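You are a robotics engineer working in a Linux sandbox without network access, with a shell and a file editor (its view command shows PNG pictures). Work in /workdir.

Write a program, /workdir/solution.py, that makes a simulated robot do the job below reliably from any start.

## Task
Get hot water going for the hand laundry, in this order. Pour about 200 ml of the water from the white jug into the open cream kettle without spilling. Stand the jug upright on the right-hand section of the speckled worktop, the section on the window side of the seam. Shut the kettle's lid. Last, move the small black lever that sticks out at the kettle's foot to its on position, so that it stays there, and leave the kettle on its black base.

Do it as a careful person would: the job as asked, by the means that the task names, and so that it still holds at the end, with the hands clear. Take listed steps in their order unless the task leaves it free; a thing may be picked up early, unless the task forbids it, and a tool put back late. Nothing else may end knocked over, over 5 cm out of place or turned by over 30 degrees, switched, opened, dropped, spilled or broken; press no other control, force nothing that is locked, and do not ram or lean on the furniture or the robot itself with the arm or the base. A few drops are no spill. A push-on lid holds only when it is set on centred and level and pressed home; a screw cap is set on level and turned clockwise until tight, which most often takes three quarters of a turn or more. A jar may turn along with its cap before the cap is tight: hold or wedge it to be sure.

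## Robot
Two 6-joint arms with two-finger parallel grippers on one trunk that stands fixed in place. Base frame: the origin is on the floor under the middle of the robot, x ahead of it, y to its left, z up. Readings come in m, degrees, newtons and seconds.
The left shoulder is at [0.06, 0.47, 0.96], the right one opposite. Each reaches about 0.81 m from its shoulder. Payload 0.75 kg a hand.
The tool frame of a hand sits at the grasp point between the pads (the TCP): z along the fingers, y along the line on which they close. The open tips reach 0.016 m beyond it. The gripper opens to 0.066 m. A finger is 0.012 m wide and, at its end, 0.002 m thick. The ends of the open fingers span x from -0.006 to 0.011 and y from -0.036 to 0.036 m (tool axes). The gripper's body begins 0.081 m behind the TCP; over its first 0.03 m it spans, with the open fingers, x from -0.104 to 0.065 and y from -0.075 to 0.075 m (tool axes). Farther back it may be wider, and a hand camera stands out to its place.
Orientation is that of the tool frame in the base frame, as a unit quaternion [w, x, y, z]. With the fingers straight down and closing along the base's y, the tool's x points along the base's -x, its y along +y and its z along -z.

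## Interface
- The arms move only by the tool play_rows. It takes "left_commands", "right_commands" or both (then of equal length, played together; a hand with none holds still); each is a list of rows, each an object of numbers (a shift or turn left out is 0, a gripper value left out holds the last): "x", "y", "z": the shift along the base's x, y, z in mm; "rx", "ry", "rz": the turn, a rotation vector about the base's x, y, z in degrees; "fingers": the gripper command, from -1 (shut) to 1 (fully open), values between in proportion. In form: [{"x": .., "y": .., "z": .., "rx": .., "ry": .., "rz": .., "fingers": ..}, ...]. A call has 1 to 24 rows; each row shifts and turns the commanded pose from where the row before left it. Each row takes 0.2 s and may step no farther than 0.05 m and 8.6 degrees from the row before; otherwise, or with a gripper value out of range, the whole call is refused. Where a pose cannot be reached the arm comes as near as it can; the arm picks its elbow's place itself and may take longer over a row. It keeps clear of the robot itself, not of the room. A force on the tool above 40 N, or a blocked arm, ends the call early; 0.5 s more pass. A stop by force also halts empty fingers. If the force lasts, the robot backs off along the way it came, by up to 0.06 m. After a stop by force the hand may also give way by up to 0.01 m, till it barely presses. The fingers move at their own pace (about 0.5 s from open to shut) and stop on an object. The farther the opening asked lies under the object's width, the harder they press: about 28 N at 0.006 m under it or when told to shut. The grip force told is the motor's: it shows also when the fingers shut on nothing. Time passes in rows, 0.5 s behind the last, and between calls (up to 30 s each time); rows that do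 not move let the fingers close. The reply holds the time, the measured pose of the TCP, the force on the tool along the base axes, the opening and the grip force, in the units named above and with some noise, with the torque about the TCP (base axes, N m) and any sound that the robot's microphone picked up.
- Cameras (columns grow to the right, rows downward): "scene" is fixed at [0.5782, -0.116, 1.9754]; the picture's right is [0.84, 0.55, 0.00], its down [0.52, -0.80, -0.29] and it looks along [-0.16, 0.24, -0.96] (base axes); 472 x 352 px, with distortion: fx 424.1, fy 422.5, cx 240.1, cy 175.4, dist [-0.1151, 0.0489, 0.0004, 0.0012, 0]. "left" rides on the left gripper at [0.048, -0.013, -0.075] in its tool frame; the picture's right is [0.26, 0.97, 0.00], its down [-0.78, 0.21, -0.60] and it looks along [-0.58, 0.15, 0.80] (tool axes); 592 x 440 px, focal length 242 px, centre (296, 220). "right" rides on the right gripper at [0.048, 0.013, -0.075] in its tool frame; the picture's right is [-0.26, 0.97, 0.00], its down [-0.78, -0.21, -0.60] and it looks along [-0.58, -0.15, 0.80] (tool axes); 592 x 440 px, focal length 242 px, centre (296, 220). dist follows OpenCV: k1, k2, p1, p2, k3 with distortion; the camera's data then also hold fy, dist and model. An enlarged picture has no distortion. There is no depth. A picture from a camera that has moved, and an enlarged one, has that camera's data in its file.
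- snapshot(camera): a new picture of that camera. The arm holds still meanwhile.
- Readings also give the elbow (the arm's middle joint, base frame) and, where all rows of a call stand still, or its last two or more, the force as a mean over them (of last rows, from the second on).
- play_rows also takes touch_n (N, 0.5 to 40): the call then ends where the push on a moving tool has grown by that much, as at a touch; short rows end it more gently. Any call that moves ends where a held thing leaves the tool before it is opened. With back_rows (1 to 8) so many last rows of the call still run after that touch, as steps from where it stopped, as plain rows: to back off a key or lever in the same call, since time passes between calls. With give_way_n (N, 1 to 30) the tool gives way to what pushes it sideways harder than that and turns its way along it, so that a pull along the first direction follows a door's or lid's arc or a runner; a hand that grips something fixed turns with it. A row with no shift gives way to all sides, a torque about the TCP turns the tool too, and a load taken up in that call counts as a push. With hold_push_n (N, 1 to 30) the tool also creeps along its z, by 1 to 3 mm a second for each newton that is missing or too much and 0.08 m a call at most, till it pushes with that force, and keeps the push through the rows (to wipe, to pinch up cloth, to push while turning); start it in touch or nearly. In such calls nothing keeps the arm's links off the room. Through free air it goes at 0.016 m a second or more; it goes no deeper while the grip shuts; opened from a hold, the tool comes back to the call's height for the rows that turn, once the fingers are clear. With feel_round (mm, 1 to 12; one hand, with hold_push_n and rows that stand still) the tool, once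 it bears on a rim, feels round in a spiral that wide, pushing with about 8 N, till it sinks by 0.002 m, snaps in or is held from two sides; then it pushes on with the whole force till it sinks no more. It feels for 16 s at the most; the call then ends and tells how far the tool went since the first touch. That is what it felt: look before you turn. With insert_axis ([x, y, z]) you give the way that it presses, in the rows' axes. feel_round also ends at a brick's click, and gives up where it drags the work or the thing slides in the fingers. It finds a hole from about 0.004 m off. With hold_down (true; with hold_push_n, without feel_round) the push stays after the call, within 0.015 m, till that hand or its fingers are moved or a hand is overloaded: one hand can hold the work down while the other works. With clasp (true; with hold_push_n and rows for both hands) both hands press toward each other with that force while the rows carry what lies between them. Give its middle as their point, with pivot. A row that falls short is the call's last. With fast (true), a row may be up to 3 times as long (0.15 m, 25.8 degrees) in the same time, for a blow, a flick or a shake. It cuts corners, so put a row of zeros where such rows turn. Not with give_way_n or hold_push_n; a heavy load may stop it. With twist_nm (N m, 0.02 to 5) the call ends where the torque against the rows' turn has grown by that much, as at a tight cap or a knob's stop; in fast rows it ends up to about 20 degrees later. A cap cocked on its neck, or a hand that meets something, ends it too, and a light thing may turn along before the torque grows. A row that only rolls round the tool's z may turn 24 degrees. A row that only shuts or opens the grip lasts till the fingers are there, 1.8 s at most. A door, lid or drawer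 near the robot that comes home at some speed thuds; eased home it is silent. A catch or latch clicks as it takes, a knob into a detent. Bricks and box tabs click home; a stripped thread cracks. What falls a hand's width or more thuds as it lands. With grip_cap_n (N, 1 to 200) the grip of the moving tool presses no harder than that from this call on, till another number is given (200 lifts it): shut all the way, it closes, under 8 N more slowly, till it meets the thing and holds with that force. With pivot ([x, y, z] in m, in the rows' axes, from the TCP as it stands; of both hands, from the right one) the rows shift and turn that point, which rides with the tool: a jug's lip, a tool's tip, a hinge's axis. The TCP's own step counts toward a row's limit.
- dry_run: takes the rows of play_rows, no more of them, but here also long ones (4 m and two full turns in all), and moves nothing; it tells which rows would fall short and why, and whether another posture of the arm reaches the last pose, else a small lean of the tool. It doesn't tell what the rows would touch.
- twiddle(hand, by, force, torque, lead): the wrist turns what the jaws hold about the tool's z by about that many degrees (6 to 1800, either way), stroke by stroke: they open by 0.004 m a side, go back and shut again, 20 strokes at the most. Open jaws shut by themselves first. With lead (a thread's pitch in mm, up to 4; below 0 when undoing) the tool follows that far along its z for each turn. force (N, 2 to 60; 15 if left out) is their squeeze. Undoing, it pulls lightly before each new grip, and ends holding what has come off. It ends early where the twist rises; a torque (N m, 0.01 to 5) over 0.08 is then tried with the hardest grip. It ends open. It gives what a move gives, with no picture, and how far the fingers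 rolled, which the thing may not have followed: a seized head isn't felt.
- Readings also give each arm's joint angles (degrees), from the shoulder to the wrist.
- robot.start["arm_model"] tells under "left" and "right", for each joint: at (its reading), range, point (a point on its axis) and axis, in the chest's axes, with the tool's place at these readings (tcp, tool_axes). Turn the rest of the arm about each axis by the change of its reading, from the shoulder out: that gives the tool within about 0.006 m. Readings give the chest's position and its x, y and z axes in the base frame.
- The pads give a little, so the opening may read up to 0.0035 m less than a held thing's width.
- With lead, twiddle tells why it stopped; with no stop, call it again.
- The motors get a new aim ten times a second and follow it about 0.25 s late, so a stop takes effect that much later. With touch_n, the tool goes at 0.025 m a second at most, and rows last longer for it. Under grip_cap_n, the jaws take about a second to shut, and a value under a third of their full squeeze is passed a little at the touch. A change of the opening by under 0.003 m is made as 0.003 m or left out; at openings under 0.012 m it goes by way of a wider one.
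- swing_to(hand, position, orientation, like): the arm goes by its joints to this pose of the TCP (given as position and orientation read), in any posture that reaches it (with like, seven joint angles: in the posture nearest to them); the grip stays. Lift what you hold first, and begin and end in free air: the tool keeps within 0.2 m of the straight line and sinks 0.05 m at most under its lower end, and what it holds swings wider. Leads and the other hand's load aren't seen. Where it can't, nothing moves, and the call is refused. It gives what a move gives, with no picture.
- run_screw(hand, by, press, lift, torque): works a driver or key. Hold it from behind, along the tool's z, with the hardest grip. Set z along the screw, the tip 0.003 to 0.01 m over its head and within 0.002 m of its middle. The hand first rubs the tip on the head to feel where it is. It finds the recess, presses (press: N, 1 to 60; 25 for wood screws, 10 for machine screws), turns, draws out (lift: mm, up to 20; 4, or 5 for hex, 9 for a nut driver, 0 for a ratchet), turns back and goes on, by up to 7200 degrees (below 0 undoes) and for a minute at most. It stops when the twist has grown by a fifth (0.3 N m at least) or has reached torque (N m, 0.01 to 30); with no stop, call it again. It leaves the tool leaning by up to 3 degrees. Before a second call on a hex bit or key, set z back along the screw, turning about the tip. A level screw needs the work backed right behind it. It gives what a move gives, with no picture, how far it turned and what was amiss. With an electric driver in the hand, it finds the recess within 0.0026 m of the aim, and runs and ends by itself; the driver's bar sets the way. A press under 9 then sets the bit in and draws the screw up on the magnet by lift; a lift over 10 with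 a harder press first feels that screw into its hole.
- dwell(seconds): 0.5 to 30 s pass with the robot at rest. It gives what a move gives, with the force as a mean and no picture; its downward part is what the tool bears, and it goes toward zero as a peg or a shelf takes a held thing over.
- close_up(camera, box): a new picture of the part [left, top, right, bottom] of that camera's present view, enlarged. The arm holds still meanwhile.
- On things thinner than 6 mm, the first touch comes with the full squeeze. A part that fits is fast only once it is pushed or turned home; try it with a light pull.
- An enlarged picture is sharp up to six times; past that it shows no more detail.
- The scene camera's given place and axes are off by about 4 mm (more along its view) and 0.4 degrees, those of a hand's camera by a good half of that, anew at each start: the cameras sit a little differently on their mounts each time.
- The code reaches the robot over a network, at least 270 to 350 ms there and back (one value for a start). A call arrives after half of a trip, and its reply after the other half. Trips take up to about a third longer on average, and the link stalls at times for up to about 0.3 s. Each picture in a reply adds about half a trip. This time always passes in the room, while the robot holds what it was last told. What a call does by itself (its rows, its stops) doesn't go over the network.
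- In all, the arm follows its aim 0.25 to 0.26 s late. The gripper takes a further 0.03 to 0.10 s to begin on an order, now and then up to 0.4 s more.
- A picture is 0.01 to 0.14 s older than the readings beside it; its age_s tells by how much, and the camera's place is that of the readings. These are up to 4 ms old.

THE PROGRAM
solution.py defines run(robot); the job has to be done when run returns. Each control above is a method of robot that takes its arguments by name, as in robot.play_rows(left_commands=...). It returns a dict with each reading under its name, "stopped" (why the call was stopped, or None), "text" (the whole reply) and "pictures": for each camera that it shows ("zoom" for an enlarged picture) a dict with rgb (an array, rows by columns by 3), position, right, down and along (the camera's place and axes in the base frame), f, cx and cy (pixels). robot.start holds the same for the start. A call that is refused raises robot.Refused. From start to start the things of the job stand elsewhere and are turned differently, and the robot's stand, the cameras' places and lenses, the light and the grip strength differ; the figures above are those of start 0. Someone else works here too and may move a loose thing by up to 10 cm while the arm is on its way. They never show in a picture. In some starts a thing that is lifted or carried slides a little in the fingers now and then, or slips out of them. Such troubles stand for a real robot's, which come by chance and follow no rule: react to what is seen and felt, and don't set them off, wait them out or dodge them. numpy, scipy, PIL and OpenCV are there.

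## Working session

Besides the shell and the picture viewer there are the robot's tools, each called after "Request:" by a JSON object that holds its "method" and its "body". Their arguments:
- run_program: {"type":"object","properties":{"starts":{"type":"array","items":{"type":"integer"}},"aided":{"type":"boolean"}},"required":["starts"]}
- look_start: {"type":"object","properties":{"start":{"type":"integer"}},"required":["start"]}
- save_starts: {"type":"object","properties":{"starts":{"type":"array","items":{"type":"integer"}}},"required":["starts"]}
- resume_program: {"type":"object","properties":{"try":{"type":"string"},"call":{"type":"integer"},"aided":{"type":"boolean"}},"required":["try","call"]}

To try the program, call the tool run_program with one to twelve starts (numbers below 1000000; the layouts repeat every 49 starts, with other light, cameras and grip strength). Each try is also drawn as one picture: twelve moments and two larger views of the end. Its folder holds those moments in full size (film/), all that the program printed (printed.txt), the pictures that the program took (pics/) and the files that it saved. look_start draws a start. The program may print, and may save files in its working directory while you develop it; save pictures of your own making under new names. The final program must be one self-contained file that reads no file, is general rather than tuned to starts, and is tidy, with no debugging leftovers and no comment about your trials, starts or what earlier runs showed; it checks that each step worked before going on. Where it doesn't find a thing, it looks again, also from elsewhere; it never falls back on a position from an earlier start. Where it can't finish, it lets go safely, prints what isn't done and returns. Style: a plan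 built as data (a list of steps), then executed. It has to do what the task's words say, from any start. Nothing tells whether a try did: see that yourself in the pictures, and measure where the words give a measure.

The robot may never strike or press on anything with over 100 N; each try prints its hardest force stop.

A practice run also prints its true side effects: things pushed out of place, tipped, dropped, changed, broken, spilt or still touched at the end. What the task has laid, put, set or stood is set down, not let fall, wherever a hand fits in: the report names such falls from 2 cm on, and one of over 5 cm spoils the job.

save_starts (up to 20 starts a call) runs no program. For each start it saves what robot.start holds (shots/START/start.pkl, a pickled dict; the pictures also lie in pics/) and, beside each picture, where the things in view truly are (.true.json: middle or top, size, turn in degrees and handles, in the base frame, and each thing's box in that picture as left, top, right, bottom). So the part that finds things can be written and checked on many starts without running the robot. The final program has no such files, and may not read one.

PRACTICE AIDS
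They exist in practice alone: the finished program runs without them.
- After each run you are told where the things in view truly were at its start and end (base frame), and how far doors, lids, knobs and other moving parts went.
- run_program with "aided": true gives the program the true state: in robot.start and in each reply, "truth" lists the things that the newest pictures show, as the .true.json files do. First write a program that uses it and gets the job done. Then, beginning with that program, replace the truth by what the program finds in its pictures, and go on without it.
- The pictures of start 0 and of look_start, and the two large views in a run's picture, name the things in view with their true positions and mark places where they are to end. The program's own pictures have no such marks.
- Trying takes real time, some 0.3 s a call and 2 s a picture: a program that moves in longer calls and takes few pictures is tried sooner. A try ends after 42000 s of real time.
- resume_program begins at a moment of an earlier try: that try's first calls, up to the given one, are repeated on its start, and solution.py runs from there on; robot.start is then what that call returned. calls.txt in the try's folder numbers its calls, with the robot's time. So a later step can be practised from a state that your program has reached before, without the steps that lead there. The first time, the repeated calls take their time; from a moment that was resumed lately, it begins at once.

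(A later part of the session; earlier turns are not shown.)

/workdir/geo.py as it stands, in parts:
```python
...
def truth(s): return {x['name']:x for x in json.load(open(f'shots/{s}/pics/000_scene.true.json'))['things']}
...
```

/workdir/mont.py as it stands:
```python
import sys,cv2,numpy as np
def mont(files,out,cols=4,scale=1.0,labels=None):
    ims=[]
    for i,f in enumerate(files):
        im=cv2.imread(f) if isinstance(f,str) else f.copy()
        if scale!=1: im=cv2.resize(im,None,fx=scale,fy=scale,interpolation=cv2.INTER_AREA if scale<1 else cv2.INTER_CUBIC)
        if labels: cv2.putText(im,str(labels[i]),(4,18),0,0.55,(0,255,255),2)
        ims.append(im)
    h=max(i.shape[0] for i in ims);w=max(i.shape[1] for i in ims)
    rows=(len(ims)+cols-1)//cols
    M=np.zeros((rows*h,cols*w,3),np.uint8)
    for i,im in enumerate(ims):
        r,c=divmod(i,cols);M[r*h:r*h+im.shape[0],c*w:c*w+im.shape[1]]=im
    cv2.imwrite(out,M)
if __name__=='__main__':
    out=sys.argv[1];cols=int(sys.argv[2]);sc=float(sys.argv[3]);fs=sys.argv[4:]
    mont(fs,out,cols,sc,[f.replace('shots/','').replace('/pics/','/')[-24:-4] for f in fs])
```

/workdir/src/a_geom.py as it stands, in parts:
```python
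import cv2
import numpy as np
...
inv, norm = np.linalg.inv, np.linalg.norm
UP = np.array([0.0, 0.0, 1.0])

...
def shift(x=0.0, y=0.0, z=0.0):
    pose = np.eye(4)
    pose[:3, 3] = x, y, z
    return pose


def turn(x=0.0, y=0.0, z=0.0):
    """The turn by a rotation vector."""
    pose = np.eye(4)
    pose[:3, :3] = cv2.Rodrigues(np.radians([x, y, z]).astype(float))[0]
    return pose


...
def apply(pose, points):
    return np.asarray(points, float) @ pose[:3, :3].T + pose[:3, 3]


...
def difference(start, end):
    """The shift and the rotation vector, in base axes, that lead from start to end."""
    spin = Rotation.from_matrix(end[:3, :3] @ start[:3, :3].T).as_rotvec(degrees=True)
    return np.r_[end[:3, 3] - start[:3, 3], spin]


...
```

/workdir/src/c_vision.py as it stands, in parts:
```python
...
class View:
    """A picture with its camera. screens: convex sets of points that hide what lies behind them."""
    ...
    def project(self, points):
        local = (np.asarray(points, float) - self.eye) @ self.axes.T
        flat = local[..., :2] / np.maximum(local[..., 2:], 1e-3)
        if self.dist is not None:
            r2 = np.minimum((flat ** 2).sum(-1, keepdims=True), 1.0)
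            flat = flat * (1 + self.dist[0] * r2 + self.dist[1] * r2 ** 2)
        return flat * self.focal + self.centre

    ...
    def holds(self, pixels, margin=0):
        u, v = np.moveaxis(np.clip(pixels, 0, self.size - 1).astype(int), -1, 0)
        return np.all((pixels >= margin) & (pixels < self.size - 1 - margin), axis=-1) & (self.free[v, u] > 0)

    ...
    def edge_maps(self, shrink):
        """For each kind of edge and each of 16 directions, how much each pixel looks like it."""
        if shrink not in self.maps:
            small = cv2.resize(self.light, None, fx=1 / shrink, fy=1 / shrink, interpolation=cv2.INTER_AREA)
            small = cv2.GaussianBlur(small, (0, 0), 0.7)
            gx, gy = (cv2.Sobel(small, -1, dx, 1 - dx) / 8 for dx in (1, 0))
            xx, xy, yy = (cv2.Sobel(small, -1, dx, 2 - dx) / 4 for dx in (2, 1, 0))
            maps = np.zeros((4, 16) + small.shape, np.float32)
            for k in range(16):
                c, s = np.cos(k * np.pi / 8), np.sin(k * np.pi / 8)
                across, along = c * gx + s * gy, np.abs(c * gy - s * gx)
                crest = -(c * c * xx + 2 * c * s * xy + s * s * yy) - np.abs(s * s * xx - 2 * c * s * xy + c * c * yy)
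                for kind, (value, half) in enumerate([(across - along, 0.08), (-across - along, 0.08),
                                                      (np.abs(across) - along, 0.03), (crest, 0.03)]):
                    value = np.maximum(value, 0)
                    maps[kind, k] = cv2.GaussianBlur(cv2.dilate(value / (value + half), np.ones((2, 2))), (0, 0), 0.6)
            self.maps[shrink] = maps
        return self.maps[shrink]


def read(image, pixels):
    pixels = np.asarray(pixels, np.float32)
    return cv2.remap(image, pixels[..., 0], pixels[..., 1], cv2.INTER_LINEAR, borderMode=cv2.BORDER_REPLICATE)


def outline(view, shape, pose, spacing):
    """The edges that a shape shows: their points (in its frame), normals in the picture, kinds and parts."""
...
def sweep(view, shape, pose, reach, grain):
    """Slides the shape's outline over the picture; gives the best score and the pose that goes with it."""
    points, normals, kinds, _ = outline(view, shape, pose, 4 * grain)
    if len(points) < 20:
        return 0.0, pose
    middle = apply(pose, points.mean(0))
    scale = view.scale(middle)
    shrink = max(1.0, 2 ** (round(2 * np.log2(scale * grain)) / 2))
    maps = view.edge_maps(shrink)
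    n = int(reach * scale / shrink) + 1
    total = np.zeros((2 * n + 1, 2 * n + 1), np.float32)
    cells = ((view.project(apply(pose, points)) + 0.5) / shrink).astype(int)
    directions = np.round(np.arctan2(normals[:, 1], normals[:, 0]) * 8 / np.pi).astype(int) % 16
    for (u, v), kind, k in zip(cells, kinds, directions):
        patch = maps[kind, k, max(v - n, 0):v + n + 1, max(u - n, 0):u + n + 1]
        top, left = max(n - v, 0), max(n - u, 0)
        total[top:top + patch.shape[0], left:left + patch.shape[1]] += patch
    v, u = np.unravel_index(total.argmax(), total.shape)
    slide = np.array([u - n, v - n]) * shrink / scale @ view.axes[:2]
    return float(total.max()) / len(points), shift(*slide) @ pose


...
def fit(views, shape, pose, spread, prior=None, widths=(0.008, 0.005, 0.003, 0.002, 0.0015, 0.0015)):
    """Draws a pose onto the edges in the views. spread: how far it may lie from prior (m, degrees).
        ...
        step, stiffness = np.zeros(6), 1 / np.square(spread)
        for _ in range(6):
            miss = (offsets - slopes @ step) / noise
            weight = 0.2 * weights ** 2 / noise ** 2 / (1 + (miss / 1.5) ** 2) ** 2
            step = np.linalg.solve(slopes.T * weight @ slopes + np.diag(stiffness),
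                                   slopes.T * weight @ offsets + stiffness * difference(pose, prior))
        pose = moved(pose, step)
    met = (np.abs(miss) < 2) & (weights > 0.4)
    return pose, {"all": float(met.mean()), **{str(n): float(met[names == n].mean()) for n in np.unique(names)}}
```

Request:
{"method": "run_program", "body": {"starts": [3,4,25,1,6,15,21,26,30,33,34,37]}}

```text
start 3: the program ran to its end; ended at 12 s after 8 calls; force stops 0; side effects: none; picture: runs/008_start3/film.png
truly, at the start (base frame, m): white jug middle [0.453, -0.024, 0.843], turned 143.0 degrees; kettle middle [0.57, 0.196, 0.884], turned -90.0 degrees; wash cupboard worktop top [0.559, -0.062, 0.77], turned -90.0 degrees; kettle lid middle [0.571, 0.174, 1.042], turned to 81.8 degrees (shut 0.0, open 82.0); kettle switch middle [0.473, 0.172, 0.808], turned to 0.0 degrees (shut 0.0, open 14.0)
truly, at the end (base frame, m): white jug middle [0.453, -0.024, 0.843], turned 143.0 degrees; kettle middle [0.57, 0.196, 0.884], turned -90.0 degrees; wash cupboard worktop top [0.559, -0.062, 0.77], turned -90.0 degrees; kettle lid middle [0.571, 0.174, 1.042], turned to 81.8 degrees (shut 0.0, open 82.0); kettle switch middle [0.473, 0.172, 0.808], turned to 0.0 degrees (shut 0.0, open 14.0); sponge middle [0.55, -0.2, 0.786]; kettle base middle [0.57, 0.227, 0.781], turned -90.0 degrees
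truly, parts that move: kettle lid turns from 0 (shut) to 82 (open) degrees: 81.8 at the start, 81.8 to 81.8 on the way, 81.8 at the end; kettle switch turns from 0 (shut) to 14 (open) degrees: 0 at the start, 0 to 0 on the way, 0 at the end
1.0 (array([-39.89802065, -18.84893435,  87.72176874,   4.69869803,
        47.47913104,  -6.64717152]), np.float64(0.3622561408378938))
1.0 (array([ 32.90524292, -18.54641309,  87.8207314 ,  11.42880529,
        48.39265775, -16.2616338 ]), np.float64(0.3631182093973519))

start 4: the program ran to its end; ended at 12 s after 8 calls; force stops 0; side effects: none; picture: runs/008_start4/film.png
truly, at the start (base frame, m): white jug middle [0.537, -0.06, 0.843], turned -2.0 degrees; kettle middle [0.57, 0.196, 0.884], turned -90.0 degrees; wash cupboard worktop top [0.559, -0.062, 0.77], turned -90.0 degrees; kettle lid middle [0.571, 0.174, 1.042], turned to 81.8 degrees (shut 0.0, open 82.0); kettle switch middle [0.473, 0.172, 0.808], turned to 0.0 degrees (shut 0.0, open 14.0)
truly, at the end (base frame, m): white jug middle [0.537, -0.06, 0.843], turned -2.0 degrees; kettle middle [0.57, 0.196, 0.884], turned -90.0 degrees; wash cupboard worktop top [0.559, -0.062, 0.77], turned -90.0 degrees; kettle lid middle [0.571, 0.174, 1.042], turned to 81.8 degrees (shut 0.0, open 82.0); kettle switch middle [0.473, 0.172, 0.808], turned to 0.0 degrees (shut 0.0, open 14.0); sponge middle [0.55, -0.2, 0.786]; kettle base middle [0.57, 0.227, 0.781], turned -90.0 degrees; shower gel bottle flip lid middle [0.75, -0.25, 0.95], turned to -0.0 degrees (shut 0.0, open 150.0)
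truly, parts that move: kettle lid turns from 0 (shut) to 82 (open) degrees: 81.8 at the start, 81.8 to 81.8 on the way, 81.8 at the end; kettle switch turns from 0 (shut) to 14 (open) degrees: 0 at the start, 0 to 0 on the way, 0 at the end; shower gel bottle flip lid turns from 0 (shut) to 150 (open) degrees: -0 at the start, -0 to -0 on the way, -0 at the end
1.0 (array([-39.89802065, -18.84893435,  87.72176874,   4.69869803,
        47.47913104,  -6.64717152]), np.float64(0.3622561408378938))
1.0 (array([ 32.90524292, -18.54641309,  87.8207314 ,  11.42880529,
        48.39265775, -16.2616338 ]), np.float64(0.3631182093973519))

start 25: the program ran to its end; ended at 12 s after 8 calls; force stops 0; side effects: none; picture: runs/008_start25/film.png
truly, at the start (base frame, m): white jug middle [0.521, 0.031, 0.843], turned -25.0 degrees; kettle middle [0.52, 0.246, 0.884], turned -90.0 degrees; wash cupboard worktop top [0.509, -0.012, 0.77], turned -90.0 degrees; kettle lid middle [0.521, 0.224, 1.042], turned to 81.8 degrees (shut 0.0, open 82.0); kettle switch middle [0.423, 0.222, 0.808], turned to 0.0 degrees (shut 0.0, open 14.0)
truly, at the end (base frame, m): white jug middle [0.521, 0.031, 0.843], turned -25.0 degrees; kettle middle [0.52, 0.246, 0.884], turned -90.0 degrees; wash cupboard worktop top [0.509, -0.012, 0.77], turned -90.0 degrees; kettle lid middle [0.521, 0.224, 1.042], turned to 81.8 degrees (shut 0.0, open 82.0); kettle switch middle [0.423, 0.222, 0.808], turned to 0.0 degrees (shut 0.0, open 14.0); sponge middle [0.5, -0.15, 0.786]; kettle base middle [0.52, 0.277, 0.781], turned -90.0 degrees; shower gel bottle flip lid middle [0.7, -0.2, 0.95], turned to -0.0 degrees (shut 0.0, open 150.0); shampoo bottle flip lid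 middle [0.7, -0.1, 0.97], turned to -0.0 degrees (shut 0.0, open 150.0); lid middle [0.7, 0.05, 1.036], turned -90.0 degrees
truly, parts that move: kettle lid turns from 0 (shut) to 82 (open) degrees: 81.8 at the start, 81.8 to 81.8 on the way, 81.8 at the end; kettle switch turns from 0 (shut) to 14 (open) degrees: 0 at the start, 0 to 0 on the way, 0 at the end; spray bottle trigger turns from 0 (shut) to 20 (open) degrees: -0 at the start, -0 to -0 on the way, -0 at the end; shower gel bottle flip lid turns from 0 (shut) to 150 (open) degrees: -0 at the start, -0 to -0 on the way, -0 at the end; shampoo bottle flip lid turns from 0 (shut) to 150 (open) degrees: -0 at the start, -0 to -0 on the way, -0 at the end
1.0 (array([-39.89802065, -18.84893435,  87.72176874,   4.69869803,
        47.47913104,  -6.64717152]), np.float64(0.3622561408378938))
1.0 (array([ 32.90524292, -18.54641309,  87.8207314 ,  11.42880529,
        48.39265775, -16.2616338 ]), np.float64(0.3631182093973519))

start 1: the program ran to its end; ended at 12 s after 8 calls; force stops 0; side effects: none; picture: runs/008_start1/film.png
truly, at the start (base frame, m): white jug middle [0.551, -0.036, 0.843], turned -41.0 degrees; kettle middle [0.57, 0.196, 0.884], turned -90.0 degrees; wash cupboard worktop top [0.559, -0.062, 0.77], turned -90.0 degrees; kettle lid middle [0.571, 0.174, 1.042], turned to 81.8 degrees (shut 0.0, open 82.0); kettle switch middle [0.473, 0.172, 0.808], turned to 0.0 degrees (shut 0.0, open 14.0)
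truly, at the end (base frame, m): white jug middle [0.551, -0.036, 0.843], turned -41.0 degrees; kettle middle [0.57, 0.196, 0.884], turned -90.0 degrees; wash cupboard worktop top [0.559, -0.062, 0.77], turned -90.0 degrees; kettle lid middle [0.571, 0.174, 1.042], turned to 81.8 degrees (shut 0.0, open 82.0); kettle switch middle [0.473, 0.172, 0.808], turned to 0.0 degrees (shut 0.0, open 14.0); sponge middle [0.55, -0.2, 0.786]; kettle base middle [0.57, 0.227, 0.781], turned -90.0 degrees; shower gel bottle flip lid middle [0.75, -0.25, 0.95], turned to -0.0 degrees (shut 0.0, open 150.0)
truly, parts that move: kettle lid turns from 0 (shut) to 82 (open) degrees: 81.8 at the start, 81.8 to 81.8 on the way, 81.8 at the end; kettle switch turns from 0 (shut) to 14 (open) degrees: 0 at the start, 0 to 0 on the way, 0 at the end; shower gel bottle flip lid turns from 0 (shut) to 150 (open) degrees: -0 at the start, -0 to -0 on the way, -0 at the end
1.0 (array([-39.89802065, -18.84893435,  87.72176874,   4.69869803,
        47.47913104,  -6.64717152]), np.float64(0.3622561408378938))
1.0 (array([ 32.90524292, -18.54641309,  87.8207314 ,  11.42880529,
        48.39265775, -16.2616338 ]), np.float64(0.3631182093973519))

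start 6: the program ran to its end; ended at 12 s after 8 calls; force stops 0; side effects: none; picture: runs/008_start6/film.png
truly, at the start (base frame, m): white jug middle [0.337, -0.04, 0.843], turned 166.0 degrees; kettle middle [0.52, 0.246, 0.884], turned -90.0 degrees; wash cupboard worktop top [0.509, -0.012, 0.77], turned -90.0 degrees; kettle lid middle [0.521, 0.224, 1.042], turned to 81.8 degrees (shut 0.0, open 82.0); kettle switch middle [0.423, 0.222, 0.808], turned to 0.0 degrees (shut 0.0, open 14.0); body butter jar middle [0.69, 0.28, 1.395], turned -90.0 degrees; nail brush middle [0.69, 0.195, 1.387], turned -10.0 degrees
truly, at the end (base frame, m): white jug middle [0.337, -0.04, 0.843], turned 166.0 degrees; kettle middle [0.52, 0.246, 0.884], turned -90.0 degrees; wash cupboard worktop top [0.509, -0.012, 0.77], turned -90.0 degrees; kettle lid middle [0.521, 0.224, 1.042], turned to 81.8 degrees (shut 0.0, open 82.0); kettle switch middle [0.423, 0.222, 0.808], turned to 0.0 degrees (shut 0.0, open 14.0); sponge middle [0.5, -0.15, 0.786]; kettle base middle [0.52, 0.277, 0.781], turned -90.0 degrees; shower gel bottle flip lid middle [0.7, -0.2, 0.95], turned to -0.0 degrees (shut 0.0, open 150.0); shampoo bottle flip lid middle [0.7, -0.1, 0.97], turned to -0.0 degrees (shut 0.0, open 150.0); lid middle [0.7, 0.05, 1.036], turned -90.0 degrees
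truly, parts that move: kettle lid turns from 0 (shut) to 82 (open) degrees: 81.8 at the start, 81.8 to 81.8 on the way, 81.8 at the end; kettle switch turns from 0 (shut) to 14 (open) degrees: 0 at the start, 0 to 0 on the way, 0 at the end; spray bottle trigger turns from 0 (shut) to 20 (open) degrees: -0 at the start, -0 to -0 on the way, -0 at the end; shower gel bottle flip lid turns from 0 (shut) to 150 (open) degrees: -0 at the start, -0 to -0 on the way, -0 at the end; shampoo bottle flip lid turns from 0 (shut) to 150 (open) degrees: -0 at the start, -0 to -0 on the way, -0 at the end
1.0 (array([-39.89802065, -18.84893435,  87.72176874,   4.69869803,
        47.47913104,  -6.64717152]), np.float64(0.3622561408378938))
1.0 (array([ 32.90524292, -18.54641309,  87.8207314 ,  11.42880529,
        48.39265775, -16.2616338 ]), np.float64(0.3631182093973519))

start 15: the program ran to its end; ended at 12 s after 8 calls; force stops 0; side effects: none; picture: runs/008_start15/film.png
truly, at the start (base frame, m): white jug middle [0.604, -0.015, 0.843], turned -87.0 degrees; kettle middle [0.57, 0.196, 0.884], turned -90.0 degrees; wash cupboard worktop top [0.559, -0.062, 0.77], turned -90.0 degrees; kettle lid middle [0.571, 0.174, 1.042], turned to 81.8 degrees (shut 0.0, open 82.0); kettle switch middle [0.473, 0.172, 0.808], turned to 0.0 degrees (shut 0.0, open 14.0)
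truly, at the end (base frame, m): white jug middle [0.604, -0.015, 0.843], turned -87.0 degrees; kettle middle [0.57, 0.196, 0.884], turned -90.0 degrees; wash cupboard worktop top [0.559, -0.062, 0.77], turned -90.0 degrees; kettle lid middle [0.571, 0.174, 1.042], turned to 81.8 degrees (shut 0.0, open 82.0); kettle switch middle [0.473, 0.172, 0.808], turned to 0.0 degrees (shut 0.0, open 14.0); sponge middle [0.55, -0.2, 0.786]; kettle base middle [0.57, 0.227, 0.781], turned -90.0 degrees
truly, parts that move: kettle lid turns from 0 (shut) to 82 (open) degrees: 81.8 at the start, 81.8 to 81.8 on the way, 81.8 at the end; kettle switch turns from 0 (shut) to 14 (open) degrees: 0 at the start, 0 to 0 on the way, 0 at the end
1.0 (array([-39.89802065, -18.84893435,  87.72176874,   4.69869803,
        47.47913104,  -6.64717152]), np.float64(0.3622561408378938))
1.0 (array([ 32.90524292, -18.54641309,  87.8207314 ,  11.42880529,
        48.39265775, -16.2616338 ]), np.float64(0.3631182093973519))

start 21: the program ran to its end; ended at 12 s after 8 calls; force stops 0; side effects: none; picture: runs/008_start21/film.png
truly, at the start (base frame, m): white jug middle [0.354, 0.068, 0.843], turned 163.0 degrees; kettle middle [0.57, 0.196, 0.884], turned -90.0 degrees; wash cupboard worktop top [0.559, -0.062, 0.77], turned -90.0 degrees; kettle lid middle [0.571, 0.174, 1.042], turned to 81.8 degrees (shut 0.0, open 82.0); kettle switch middle [0.473, 0.172, 0.808], turned to 0.0 degrees (shut 0.0, open 14.0)
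truly, at the end (base frame, m): white jug middle [0.354, 0.068, 0.843], turned 163.0 degrees; kettle middle [0.57, 0.196, 0.884], turned -90.0 degrees; wash cupboard worktop top [0.559, -0.062, 0.77], turned -90.0 degrees; kettle lid middle [0.571, 0.174, 1.042], turned to 81.8 degrees (shut 0.0, open 82.0); kettle switch middle [0.473, 0.172, 0.808], turned to 0.0 degrees (shut 0.0, open 14.0); sponge middle [0.55, -0.2, 0.786]; kettle base middle [0.57, 0.227, 0.781], turned -90.0 degrees; shower gel bottle flip lid middle [0.75, -0.25, 0.95], turned to -0.0 degrees (shut 0.0, open 150.0)
truly, parts that move: kettle lid turns from 0 (shut) to 82 (open) degrees: 81.8 at the start, 81.8 to 81.8 on the way, 81.8 at the end; kettle switch turns from 0 (shut) to 14 (open) degrees: 0 at the start, 0 to 0 on the way, 0 at the end; shower gel bottle flip lid turns from 0 (shut) to 150 (open) degrees: -0 at the start, -0 to -0 on the way, -0 at the end
1.0 (array([-39.89802065, -18.84893435,  87.72176874,   4.69869803,
        47.47913104,  -6.64717152]), np.float64(0.3622561408378938))
1.0 (array([ 32.90524292, -18.54641309,  87.8207314 ,  11.42880529,
        48.39265775, -16.2616338 ]), np.float64(0.3631182093973519))

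start 26: the program ran to its end; ended at 12 s after 8 calls; force stops 0; side effects: none; picture: runs/008_start26/film.png
truly, at the start (base frame, m): white jug middle [0.549, -0.039, 0.843], turned -144.0 degrees; kettle middle [0.57, 0.196, 0.884], turned -90.0 degrees; wash cupboard worktop top [0.559, -0.062, 0.77], turned -90.0 degrees; kettle lid middle [0.571, 0.174, 1.042], turned to 81.8 degrees (shut 0.0, open 82.0); kettle switch middle [0.473, 0.172, 0.808], turned to 0.0 degrees (shut 0.0, open 14.0)
truly, at the end (base frame, m): white jug middle [0.549, -0.039, 0.843], turned -144.0 degrees; kettle middle [0.57, 0.196, 0.884], turned -90.0 degrees; wash cupboard worktop top [0.559, -0.062, 0.77], turned -90.0 degrees; kettle lid middle [0.571, 0.174, 1.042], turned to 81.8 degrees (shut 0.0, open 82.0); kettle switch middle [0.473, 0.172, 0.808], turned to 0.0 degrees (shut 0.0, open 14.0); sponge middle [0.55, -0.2, 0.786]; kettle base middle [0.57, 0.227, 0.781], turned -90.0 degrees
truly, parts that move: kettle lid turns from 0 (shut) to 82 (open) degrees: 81.8 at the start, 81.8 to 81.8 on the way, 81.8 at the end; kettle switch turns from 0 (shut) to 14 (open) degrees: 0 at the start, 0 to 0 on the way, 0 at the end
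1.0 (array([-39.89802065, -18.84893435,  87.72176874,   4.69869803,
        47.47913104,  -6.64717152]), np.float64(0.3622561408378938))
1.0 (array([ 32.90524292, -18.54641309,  87.8207314 ,  11.42880529,
        48.39265775, -16.2616338 ]), np.float64(0.3631182093973519))

start 30: the program ran to its end; ended at 12 s after 8 calls; force stops 0; side effects: none; picture: runs/008_start30/film.png
truly, at the start (base frame, m): white jug middle [0.321, 0.097, 0.843], turned 21.0 degrees; kettle middle [0.52, 0.246, 0.884], turned -90.0 degrees; wash cupboard worktop top [0.509, -0.012, 0.77], turned -90.0 degrees; kettle lid middle [0.521, 0.224, 1.042], turned to 81.8 degrees (shut 0.0, open 82.0); kettle switch middle [0.423, 0.222, 0.808], turned to 0.0 degrees (shut 0.0, open 14.0)
truly, at the end (base frame, m): white jug middle [0.321, 0.097, 0.843], turned 21.0 degrees; kettle middle [0.52, 0.246, 0.884], turned -90.0 degrees; wash cupboard worktop top [0.509, -0.012, 0.77], turned -90.0 degrees; kettle lid middle [0.521, 0.224, 1.042], turned to 81.8 degrees (shut 0.0, open 82.0); kettle switch middle [0.423, 0.222, 0.808], turned to 0.0 degrees (shut 0.0, open 14.0); sponge middle [0.5, -0.15, 0.786]; kettle base middle [0.52, 0.277, 0.781], turned -90.0 degrees; shower gel bottle flip lid middle [0.7, -0.2, 0.95], turned to -0.0 degrees (shut 0.0, open 150.0); shampoo bottle flip lid middle [0.7, -0.1, 0.97], turned to -0.0 degrees (shut 0.0, open 150.0); lid middle [0.7, 0.05, 1.036], turned -90.0 degrees; shower gel bottle middle [0.7, -0.2, 0.858], turned -80.0 degrees
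truly, parts that move: kettle lid turns from 0 (shut) to 82 (open) degrees: 81.8 at the start, 81.8 to 81.8 on the way, 81.8 at the end; kettle switch turns from 0 (shut) to 14 (open) degrees: 0 at the start, 0 to 0 on the way, 0 at the end; spray bottle trigger turns from 0 (shut) to 20 (open) degrees: -0 at the start, -0 to -0 on the way, -0 at the end; shower gel bottle flip lid turns from 0 (shut) to 150 (open) degrees: -0 at the start, -0 to -0 on the way, -0 at the end; shampoo bottle flip lid turns from 0 (shut) to 150 (open) degrees: -0 at the start, -0 to -0 on the way, -0 at the end
1.0 (array([-39.89802065, -18.84893435,  87.72176874,   4.69869803,
        47.47913104,  -6.64717152]), np.float64(0.3622561408378938))
1.0 (array([ 32.90524292, -18.54641309,  87.8207314 ,  11.42880529,
        48.39265775, -16.2616338 ]), np.float64(0.3631182093973519))

start 33: the program ran to its end; ended at 12 s after 8 calls; force stops 0; side effects: none; picture: runs/008_start33/film.png
truly, at the start (base frame, m): white jug middle [0.312, 0.094, 0.843], turned 150.0 degrees; kettle middle [0.52, 0.196, 0.884], turned -90.0 degrees; wash cupboard worktop top [0.509, -0.062, 0.77], turned -90.0 degrees; kettle lid middle [0.521, 0.174, 1.042], turned to 81.8 degrees (shut 0.0, open 82.0); kettle switch middle [0.423, 0.172, 0.808], turned to 0.0 degrees (shut 0.0, open 14.0); nail brush middle [0.69, 0.145, 1.387], turned -10.0 degrees
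truly, at the end (base frame, m): white jug middle [0.312, 0.094, 0.843], turned 150.0 degrees; kettle middle [0.52, 0.196, 0.884], turned -90.0 degrees; wash cupboard worktop top [0.509, -0.062, 0.77], turned -90.0 degrees; kettle lid middle [0.521, 0.174, 1.042], turned to 81.8 degrees (shut 0.0, open 82.0); kettle switch middle [0.423, 0.172, 0.808], turned to 0.0 degrees (shut 0.0, open 14.0); sponge middle [0.5, -0.2, 0.786]; kettle base middle [0.52, 0.227, 0.781], turned -90.0 degrees; shower gel bottle flip lid middle [0.7, -0.25, 0.95], turned to -0.0 degrees (shut 0.0, open 150.0); shampoo bottle flip lid middle [0.7, -0.15, 0.97], turned to -0.0 degrees (shut 0.0, open 150.0); spray bottle trigger middle [0.677, 0.474, 0.995], turned to -0.0 degrees (shut 0.0, open 20.0)
truly, parts that move: kettle lid turns from 0 (shut) to 82 (open) degrees: 81.8 at the start, 81.8 to 81.8 on the way, 81.8 at the end; kettle switch turns from 0 (shut) to 14 (open) degrees: 0 at the start, 0 to 0 on the way, 0 at the end; spray bottle trigger turns from 0 (shut) to 20 (open) degrees: -0 at the start, -0 to -0 on the way, -0 at the end; shower gel bottle flip lid turns from 0 (shut) to 150 (open) degrees: -0 at the start, -0 to -0 on the way, -0 at the end; shampoo bottle flip lid turns from 0 (shut) to 150 (open) degrees: -0 at the start, -0 to -0 on the way, -0 at the end
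1.0 (array([-39.89802065, -18.84893435,  87.72176874,   4.69869803,
        47.47913104,  -6.64717152]), np.float64(0.3622561408378938))
1.0 (array([ 32.90524292, -18.54641309,  87.8207314 ,  11.42880529,
        48.39265775, -16.2616338 ]), np.float64(0.3631182093973519))

start 34: the program ran to its end; ended at 13 s after 8 calls; force stops 0; side effects: none; picture: runs/008_start34/film.png
truly, at the start (base frame, m): white jug middle [0.413, -0.12, 0.843], turned -91.0 degrees; kettle middle [0.57, 0.196, 0.884], turned -90.0 degrees; wash cupboard worktop top [0.559, -0.062, 0.77], turned -90.0 degrees; kettle lid middle [0.571, 0.174, 1.042], turned to 81.8 degrees (shut 0.0, open 82.0); kettle switch middle [0.473, 0.172, 0.808], turned to 0.0 degrees (shut 0.0, open 14.0)
truly, at the end (base frame, m): white jug middle [0.413, -0.12, 0.843], turned -91.0 degrees; kettle middle [0.57, 0.196, 0.884], turned -90.0 degrees; wash cupboard worktop top [0.559, -0.062, 0.77], turned -90.0 degrees; kettle lid middle [0.571, 0.174, 1.042], turned to 81.8 degrees (shut 0.0, open 82.0); kettle switch middle [0.473, 0.172, 0.808], turned to 0.0 degrees (shut 0.0, open 14.0); sponge middle [0.55, -0.2, 0.786]; kettle base middle [0.57, 0.227, 0.781], turned -90.0 degrees; shower gel bottle flip lid middle [0.75, -0.25, 0.95], turned to -0.0 degrees (shut 0.0, open 150.0)
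truly, parts that move: kettle lid turns from 0 (shut) to 82 (open) degrees: 81.8 at the start, 81.8 to 81.8 on the way, 81.8 at the end; kettle switch turns from 0 (shut) to 14 (open) degrees: 0 at the start, 0 to 0 on the way, 0 at the end; shower gel bottle flip lid turns from 0 (shut) to 150 (open) degrees: -0 at the start, -0 to -0 on the way, -0 at the end
1.0 (array([-39.89802065, -18.84893435,  87.72176874,   4.69869803,
        47.47913104,  -6.64717152]), np.float64(0.3622561408378938))
1.0 (array([ 32.90524292, -18.54641309,  87.8207314 ,  11.42880529,
        48.39265775, -16.2616338 ]), np.float64(0.3631182093973519))

start 37: the program ran to its end; ended at 12 s after 8 calls; force stops 0; side effects: none; picture: runs/008_start37/film.png
truly, at the start (base frame, m): white jug middle [0.587, -0.06, 0.843], turned -9.0 degrees; kettle middle [0.57, 0.196, 0.884], turned -90.0 degrees; wash cupboard worktop top [0.559, -0.062, 0.77], turned -90.0 degrees; kettle lid middle [0.571, 0.174, 1.042], turned to 81.8 degrees (shut 0.0, open 82.0); kettle switch middle [0.473, 0.172, 0.808], turned to 0.0 degrees (shut 0.0, open 14.0)
truly, at the end (base frame, m): white jug middle [0.587, -0.06, 0.843], turned -9.0 degrees; kettle middle [0.57, 0.196, 0.884], turned -90.0 degrees; wash cupboard worktop top [0.559, -0.062, 0.77], turned -90.0 degrees; kettle lid middle [0.571, 0.174, 1.042], turned to 81.8 degrees (shut 0.0, open 82.0); kettle switch middle [0.473, 0.172, 0.808], turned to 0.0 degrees (shut 0.0, open 14.0); sponge middle [0.55, -0.2, 0.786]; kettle base middle [0.57, 0.227, 0.781], turned -90.0 degrees; shower gel bottle flip lid middle [0.75, -0.25, 0.95], turned to -0.0 degrees (shut 0.0, open 150.0)
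truly, parts that move: kettle lid turns from 0 (shut) to 82 (open) degrees: 81.8 at the start, 81.8 to 81.8 on the way, 81.8 at the end; kettle switch turns from 0 (shut) to 14 (open) degrees: 0 at the start, 0 to 0 on the way, 0 at the end; shower gel bottle flip lid turns from 0 (shut) to 150 (open) degrees: -0 at the start, -0 to -0 on the way, -0 at the end
1.0 (array([-39.89802065, -18.84893435,  87.72176874,   4.69869803,
        47.47913104,  -6.64717152]), np.float64(0.3622561408378938))
1.0 (array([ 32.90524292, -18.54641309,  87.8207314 ,  11.42880529,
        48.39265775, -16.2616338 ]), np.float64(0.3631182093973519))
```

```bash
cd /workdir
cat > t4.py <<'E'
import pickle,cv2
from mont import mont
ims=[];S=[3, 4, 25, 1, 6, 15, 21, 26, 30, 33, 34, 37]
for s in S:
    o=pickle.load(open(f'runs/008_start{s}/log.pkl','rb'))
    ims.append(o['wide']['rgb'][...,::-1])
for s in(3,25):
    o=pickle.load(open(f'runs/008_start{s}/log.pkl','rb'))
    ims+=[cv2.resize(o[h][0]['rgb'][...,::-1],(472,352)) for h in('left','right')]
mont(ims,'v/a.png',4,0.75,S+[3,3,25,25])
E
python t4.py
```

```text
(no output)
```

View /workdir/v/a.png

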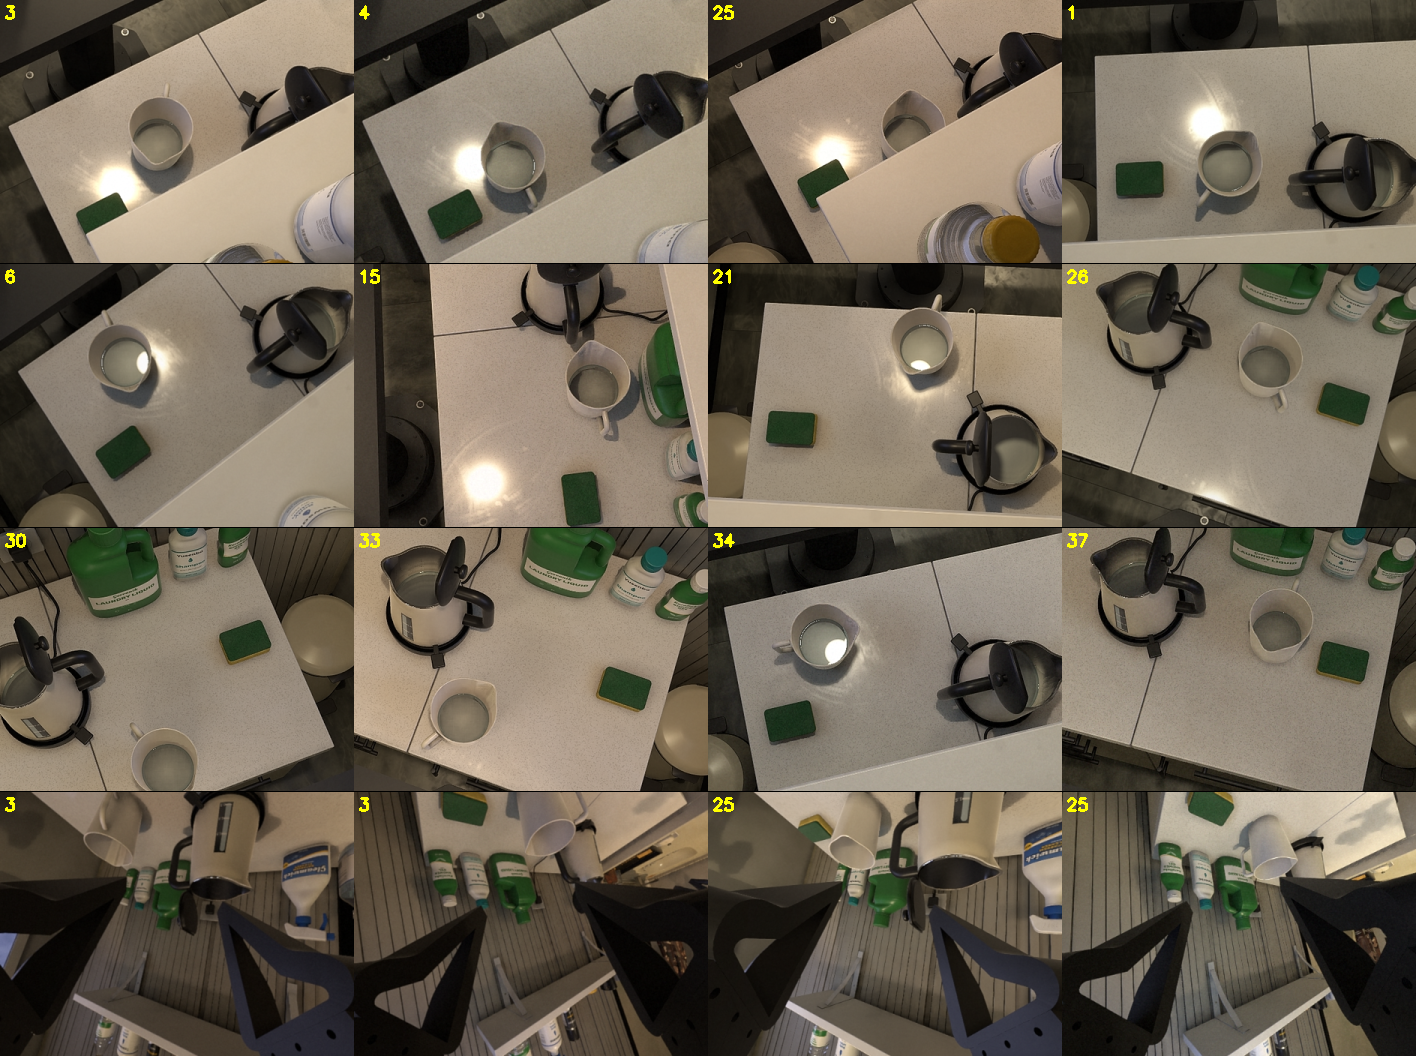

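```bash
cd /workdir; cat >> src/c_vision.py <<'E'


def stood(view, pose, level):
    """The pose slid along the line of sight until it stands at this level."""
    sight = pose[:3, 3] + 0.1 * UP - view.eye
    return shift(*(sight * (level - pose[2, 3]) / min(sight[2], -0.02))) @ pose


def scan(view, shape, yaws, grain):
    """The likeliest places of a shape anywhere on the worktop, best first."""
    found = []
    for x, y, yaw in product(np.arange(0.25, 0.71, 0.11), np.arange(-0.33, 0.56, 0.11), yaws):
        pose = shift(x, y, WORKTOP) @ turn(z=yaw)
        if view.holds(view.project(pose[:3, 3] + 0.1 * UP), -40):
            score, pose = sweep(view, shape, pose, 0.06, grain)
            found.append((score, stood(view, pose, WORKTOP)))
    places = []
    for _, pose in sorted(found, key=lambda entry: -entry[0]):
        if all(norm(pose[:2, 3] - other[:2, 3]) > 0.05 for other in places):
            places.append(pose)
    return places[:3]


def match(view, shape, guess, reach, turns, spread):
    """The best fit of a shape within reach of a guess, trying these turns of it."""
    swept = sorted((sweep(view, shape, guess @ turn(z=yaw), reach, 0.002) for yaw in turns), key=lambda s: -s[0])
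    fits = [fit([view], shape, pose, spread, shift(*guess[:3, 3] - pose[:3, 3]) @ pose) for _, pose in swept[:3]]
    return max(fits, key=lambda result: result[1]["all"])
E
sed -i 's/^import cv2/from itertools import product\n\nimport cv2/; s/^UP = np.array(\[0.0, 0.0, 1.0\])/UP = np.array([0.0, 0.0, 1.0])\nWORKTOP = 0.77/' src/a_geom.py
cat > base.py <<'E'
import glob,pickle,time,geo
from mont import mont
exec(''.join(open(p).read() for p in sorted(glob.glob('src/*.py'))))
np.set_printoptions(suppress=True,linewidth=200)
def draw(view,shape,pose,gain=1.4,sp=0.003):
    im=cv2.convertScaleAbs(view.rgb[...,::-1],alpha=gain)
    pts,n,k,parts=outline(view,shape,pose,sp)
    for u,kk in zip(view.project(apply(pose,pts)),k): cv2.circle(im,tuple((u*4).round().astype(int)),4,[(0,0,255),(255,0,0),(0,255,0),(255,0,255)][kk],-1,shift=2)
    return im
def jug_true(j): return shift(j['centre'][0],j['centre'][1],.77)@turn(z=j['yaw'])@shift(-.0205)
def kettle_true(t):
    w=t['wash cupboard worktop']['top'];return shift(w[0]+.011,w[1]+.289,.77)@turn(z=-90)
def dd(A,B): return (difference(A,B)*[1e3,1e3,1e3,1,1,1]).round(1)
def sc(s): return ' '.join(f'{k} {v:.2f}' for k,v in s.items())
E
cat > t9.py <<'E'
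from base import *
for s in [3, 4, 25, 1, 6, 15, 21, 26, 30, 33, 34, 37]:
    o=pickle.load(open(f'runs/008_start{s}/log.pkl','rb'));T=geo.truth(s)
    v=View(o['wide']);t=time.time();P0=jug_true(T['white jug'])
    c=scan(v,round_jug_shape,[0],0.0025);t1=time.time()-t
    print(s,'%.1f'%t1,[int(norm(dd(P0,p)[:2])) for p in c],end=' ')
    for p in c[:2]:
        P,S=match(v,jug_shape,p,0.02,range(0,360,15),[.03,.03,.01,.4,.4,20]);print(dd(P0,P)[[0,1,2,5]],sc(S),end=' | ')
    print('%.1f'%(time.time()-t))
E
python t9.py
```

```text
3 0.1 [1, 311, 356] [0.3 0.3 1.5 4.8] all 0.85 body 1.00 handle 0.36 rim 0.93 | [ -81.8 -306.     0.5  165.4] all 0.50 body 0.48 rim 0.51 | 0.5
4 0.1 [248, 5, 317] [ 47.1 245.6   1.2  60.7] all 0.60 body 0.77 handle 0.85 rim 0.43 | [-1.7 -3.1 -6.6  0.2] all 0.97 body 1.00 handle 0.92 rim 0.98 | 0.5
25 0.1 [368, 249, 333] [-190.3 -330.9   -0.1 -167.3] all 0.54 body 0.81 rim 0.28 | [-104.1  196.    -1.2   -6.1] all 0.43 body 0.43 handle 0.65 rim 0.28 | 0.5
1 0.1 [5, 207, 329] [ 6.3 -2.7  3.2  0.7] all 0.95 handle 0.78 rim 0.98 | [ 51.7 207.4   3.7  72.4] all 0.50 body 0.55 handle 0.60 rim 0.45 | 0.5
6 0.1 [321, 3, 324] [ 192.3 -271.3    0.4   92.7] all 0.51 body 0.69 rim 0.36 | [ 3.3 -4.5  1.7  0.3] all 0.78 body 1.00 handle 0.92 rim 0.74 | 0.4
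15 0.1 [1, 208, 230] [ 0.4  0.4  1.4 -0.1] all 0.92 body 1.00 handle 0.64 rim 1.00 | [-64.9 200.5  -2.2  26.9] all 0.56 body 0.85 handle 0.70 rim 0.17 | 0.4
21 0.1 [3, 261, 135] [ 0.5  0.1 -6.  -0.5] all 0.86 body 1.00 handle 0.89 rim 0.83 | [198.  167.    1.9  58.1] all 0.60 handle 0.94 rim 0.51 | 0.4
26 0.1 [393, 224, 15] [-24.9 384.4  -0.6  24.4] all 0.27 body 0.48 handle 0.29 rim 0.03 | [ -40.9  229.4   -1.2 -145. ] all 0.45 body 0.53 handle 0.81 rim 0.32 | 0.4
30 0.1 [447, 513, 371] [408.  161.7   0.6 -48.9] all 0.59 body 0.59 handle 0.82 rim 0.48 | [ 348.6 -375.3   -0.   -29.1] all 0.61 body 0.82 rim 0.23 | 0.4
33 0.1 [540, 194, 356] [ 344.1 -422.7    0.2 -149.4] all 0.74 body 0.74 | [ 157.7  115.     6.  -135.8] all 0.53 body 0.64 handle 0.53 rim 0.46 | 0.4
34 0.1 [7, 322, 174] [-0.2 -8.5 -5.3 -0.1] all 0.87 body 1.00 handle 0.88 rim 0.86 | [165.3 275.1   3.5 119.2] all 0.53 body 0.65 handle 0.71 rim 0.42 | 0.4
37 0.1 [313, 268, 348] [ 151.8 -280.9    0.5 -141.7] all 0.88 body 0.88 | [-48.7 270.4   4.1  66. ] all 0.50 body 0.54 handle 0.74 rim 0.43 | 0.4
```

```bash
cd /workdir; python - <<'E'
s=open('src/c_vision.py').read()
s=s.replace('''            maps = np.zeros((4, 16) + small.shape, np.float32)
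''','''            pale = np.clip((small - np.percentile(small, 85) + 1.0) / 0.4, 0, 1)
            maps = np.zeros((4, 16) + small.shape, np.float32)
''')
s=s.replace('''                for kind, (value, half) in enumerate([(across - along, 0.08), (-across - along, 0.08),
                                                      (np.abs(across) - along, 0.03), (crest, 0.03)]):
                    value = np.maximum(value, 0)
                    maps[kind, k] = cv2.GaussianBlur(cv2.dilate(value / (value + half), np.ones((2, 2))), (0, 0), 0.6)
''','''                kinds = [(across - along, 0.08, 1), (-across - along, 0.08, 1),
                         (np.abs(across) - along, 0.015, np.roll(pale, (round(2 * s), round(2 * c)), (0, 1))),
                         (crest, 0.012, pale * np.roll(pale, (round(2 * s), round(2 * c)), (0, 1)))]
                for kind, (value, half, weight) in enumerate(kinds):
                    value = np.maximum(value, 0)
                    value = value / (value + half) * weight * self.shrunk(self.free, shrink)
                    maps[kind, k] = cv2.GaussianBlur(cv2.dilate(value, np.ones((2, 2))), (0, 0), 0.6)
''')
s=s.replace('''            small = cv2.resize(self.light, None, fx=1 / shrink, fy=1 / shrink, interpolation=cv2.INTER_AREA)
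            small = cv2.GaussianBlur(small, (0, 0), 0.7)
''','''            small, free = (cv2.resize(image, None, fx=1 / shrink, fy=1 / shrink, interpolation=cv2.INTER_AREA)
                           for image in (self.light, self.free))
            small = cv2.GaussianBlur(small, (0, 0), 0.7)
''').replace('self.shrunk(self.free, shrink)','free')
s=s.replace('float(total.max()) / len(points)','float(total.max()) / max(len(points), 0.1 / grain)')
s=s.replace('return places[:3]','return places[:6]')
s=s.replace('''    return pose, {"all": float(met.mean()), ''','''    return pose, {"all": float(met.sum() / max(len(met), 120)), ''')
open('src/c_vision.py','w').write(s)
E
cat > t9.py <<'E'
from base import *
def tryit(tag,v,P0,spread):
    t=time.time()
    c=scan(v,round_jug_shape,[0],0.0025);t1=time.time()-t
    print(tag,[int(norm(dd(P0,p)[:2])) for p in c],end=' ')
    R=sorted([match(v,jug_shape,p,0.02,range(0,360,15),spread) for p in c],key=lambda r:-r[1]['all'])
    for P,S in R[:2]: print(dd(P0,P)[[0,1,2,5]],sc(S),end=' | ')
    print()
for s in [3, 4, 25, 1, 6, 15, 21, 26, 30, 33, 34, 37]:
    o=pickle.load(open(f'runs/008_start{s}/log.pkl','rb'));T=geo.truth(s)
    tryit(s,View(o['wide']),jug_true(T['white jug']),[.03,.03,.01,.4,.4,20])
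E
python t9.py
```

```text
3 [1, 69, 100, 297, 276, 298] [0.3 0.3 1.5 4.8] all 0.85 body 1.00 handle 0.36 rim 0.93 | [ 43.5  94.4  -2.1 -25.6] all 0.38 body 0.63 handle 0.59 rim 0.17 | 
4 [5, 50, 265, 135, 257, 308] [-1.7 -3.1 -6.6  0.2] all 0.97 body 1.00 handle 0.92 rim 0.98 | [ 46.6 253.2   0.6  60.1] all 0.56 body 0.72 handle 0.74 rim 0.41 | 
25 [284, 221, 3, 277, 222, 150] [218.6 176.6  -0.8 147.5] all 0.54 body 0.46 handle 1.00 rim 0.62 | [223.3 -17.8   1.1 115.3] all 0.51 body 0.83 handle 0.41 rim 0.46 | 
1 [3, 329, 185, 355, 259, 240] [ 6.2 -2.7  3.2  0.7] all 0.95 handle 0.78 rim 0.98 | [ 23.5 228.5  -3.1 156.8] all 0.41 body 0.85 handle 0.61 rim 0.22 | 
6 [3, 298, 159, 333, 112, 363] [ 3.3 -4.5  1.7  0.3] all 0.78 body 1.00 handle 0.92 rim 0.74 | [ 191.9 -272.    -2.7 -109.5] all 0.46 body 0.64 handle 0.40 rim 0.42 | 
15 [1, 221, 251, 279, 222, 198] [ 0.4  0.4  1.4 -0.1] all 0.92 body 1.00 handle 0.64 rim 1.00 | [ -57.6  213.6   -1.1 -155.1] all 0.50 body 0.88 rim 0.12 | 
21 [3, 302, 158, 109, 363, 445] [ 0.5  0.1 -6.  -0.5] all 0.86 body 1.00 handle 0.89 rim 0.83 | [ 203.6 -400.    -0.    57.3] all 0.39 body 0.61 rim 0.04 | 
26 [15, 232, 167, 175, 319, 117] [-9.2 -7.8 -6.2 -0.6] all 0.90 body 1.00 handle 0.66 rim 1.00 | [169.5  -6.1   0.6 116.3] all 0.56 body 0.65 rim 0.43 | 
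30 [266, 455, 5, 372, 489, 286] [-4.2  3.9  0.3  6.5] all 0.74 handle 0.28 rim 0.92 | [ 412.4 -288.6   -1.1  -52.4] all 0.68 body 0.68 rim 0.69 | 
33 [2, 217, 462, 379, 387, 321] [ 3.2  1.1  4.6 -0.9] all 0.96 body 0.50 handle 0.87 rim 1.00 | [ 364.2 -106.9    0.6  120.1] all 0.49 body 0.53 handle 0.62 rim 0.36 | 
34 [7, 393, 158, 339, 307, 120] [-0.2 -8.5 -5.3 -0.1] all 0.87 body 1.00 handle 0.88 rim 0.86 | [ 20.4 286.    1.7 137.7] all 0.35 body 0.44 handle 0.44 rim 0.27 | 
37 [6, 361, 267, 305, 143, 159] [ -1.2   1.9 -10.8  -0.3] all 0.98 body 1.00 handle 0.89 rim 1.00 | [170.4  31.2   2.1 -16.4] all 0.54 body 0.62 rim 0.42 | 
```

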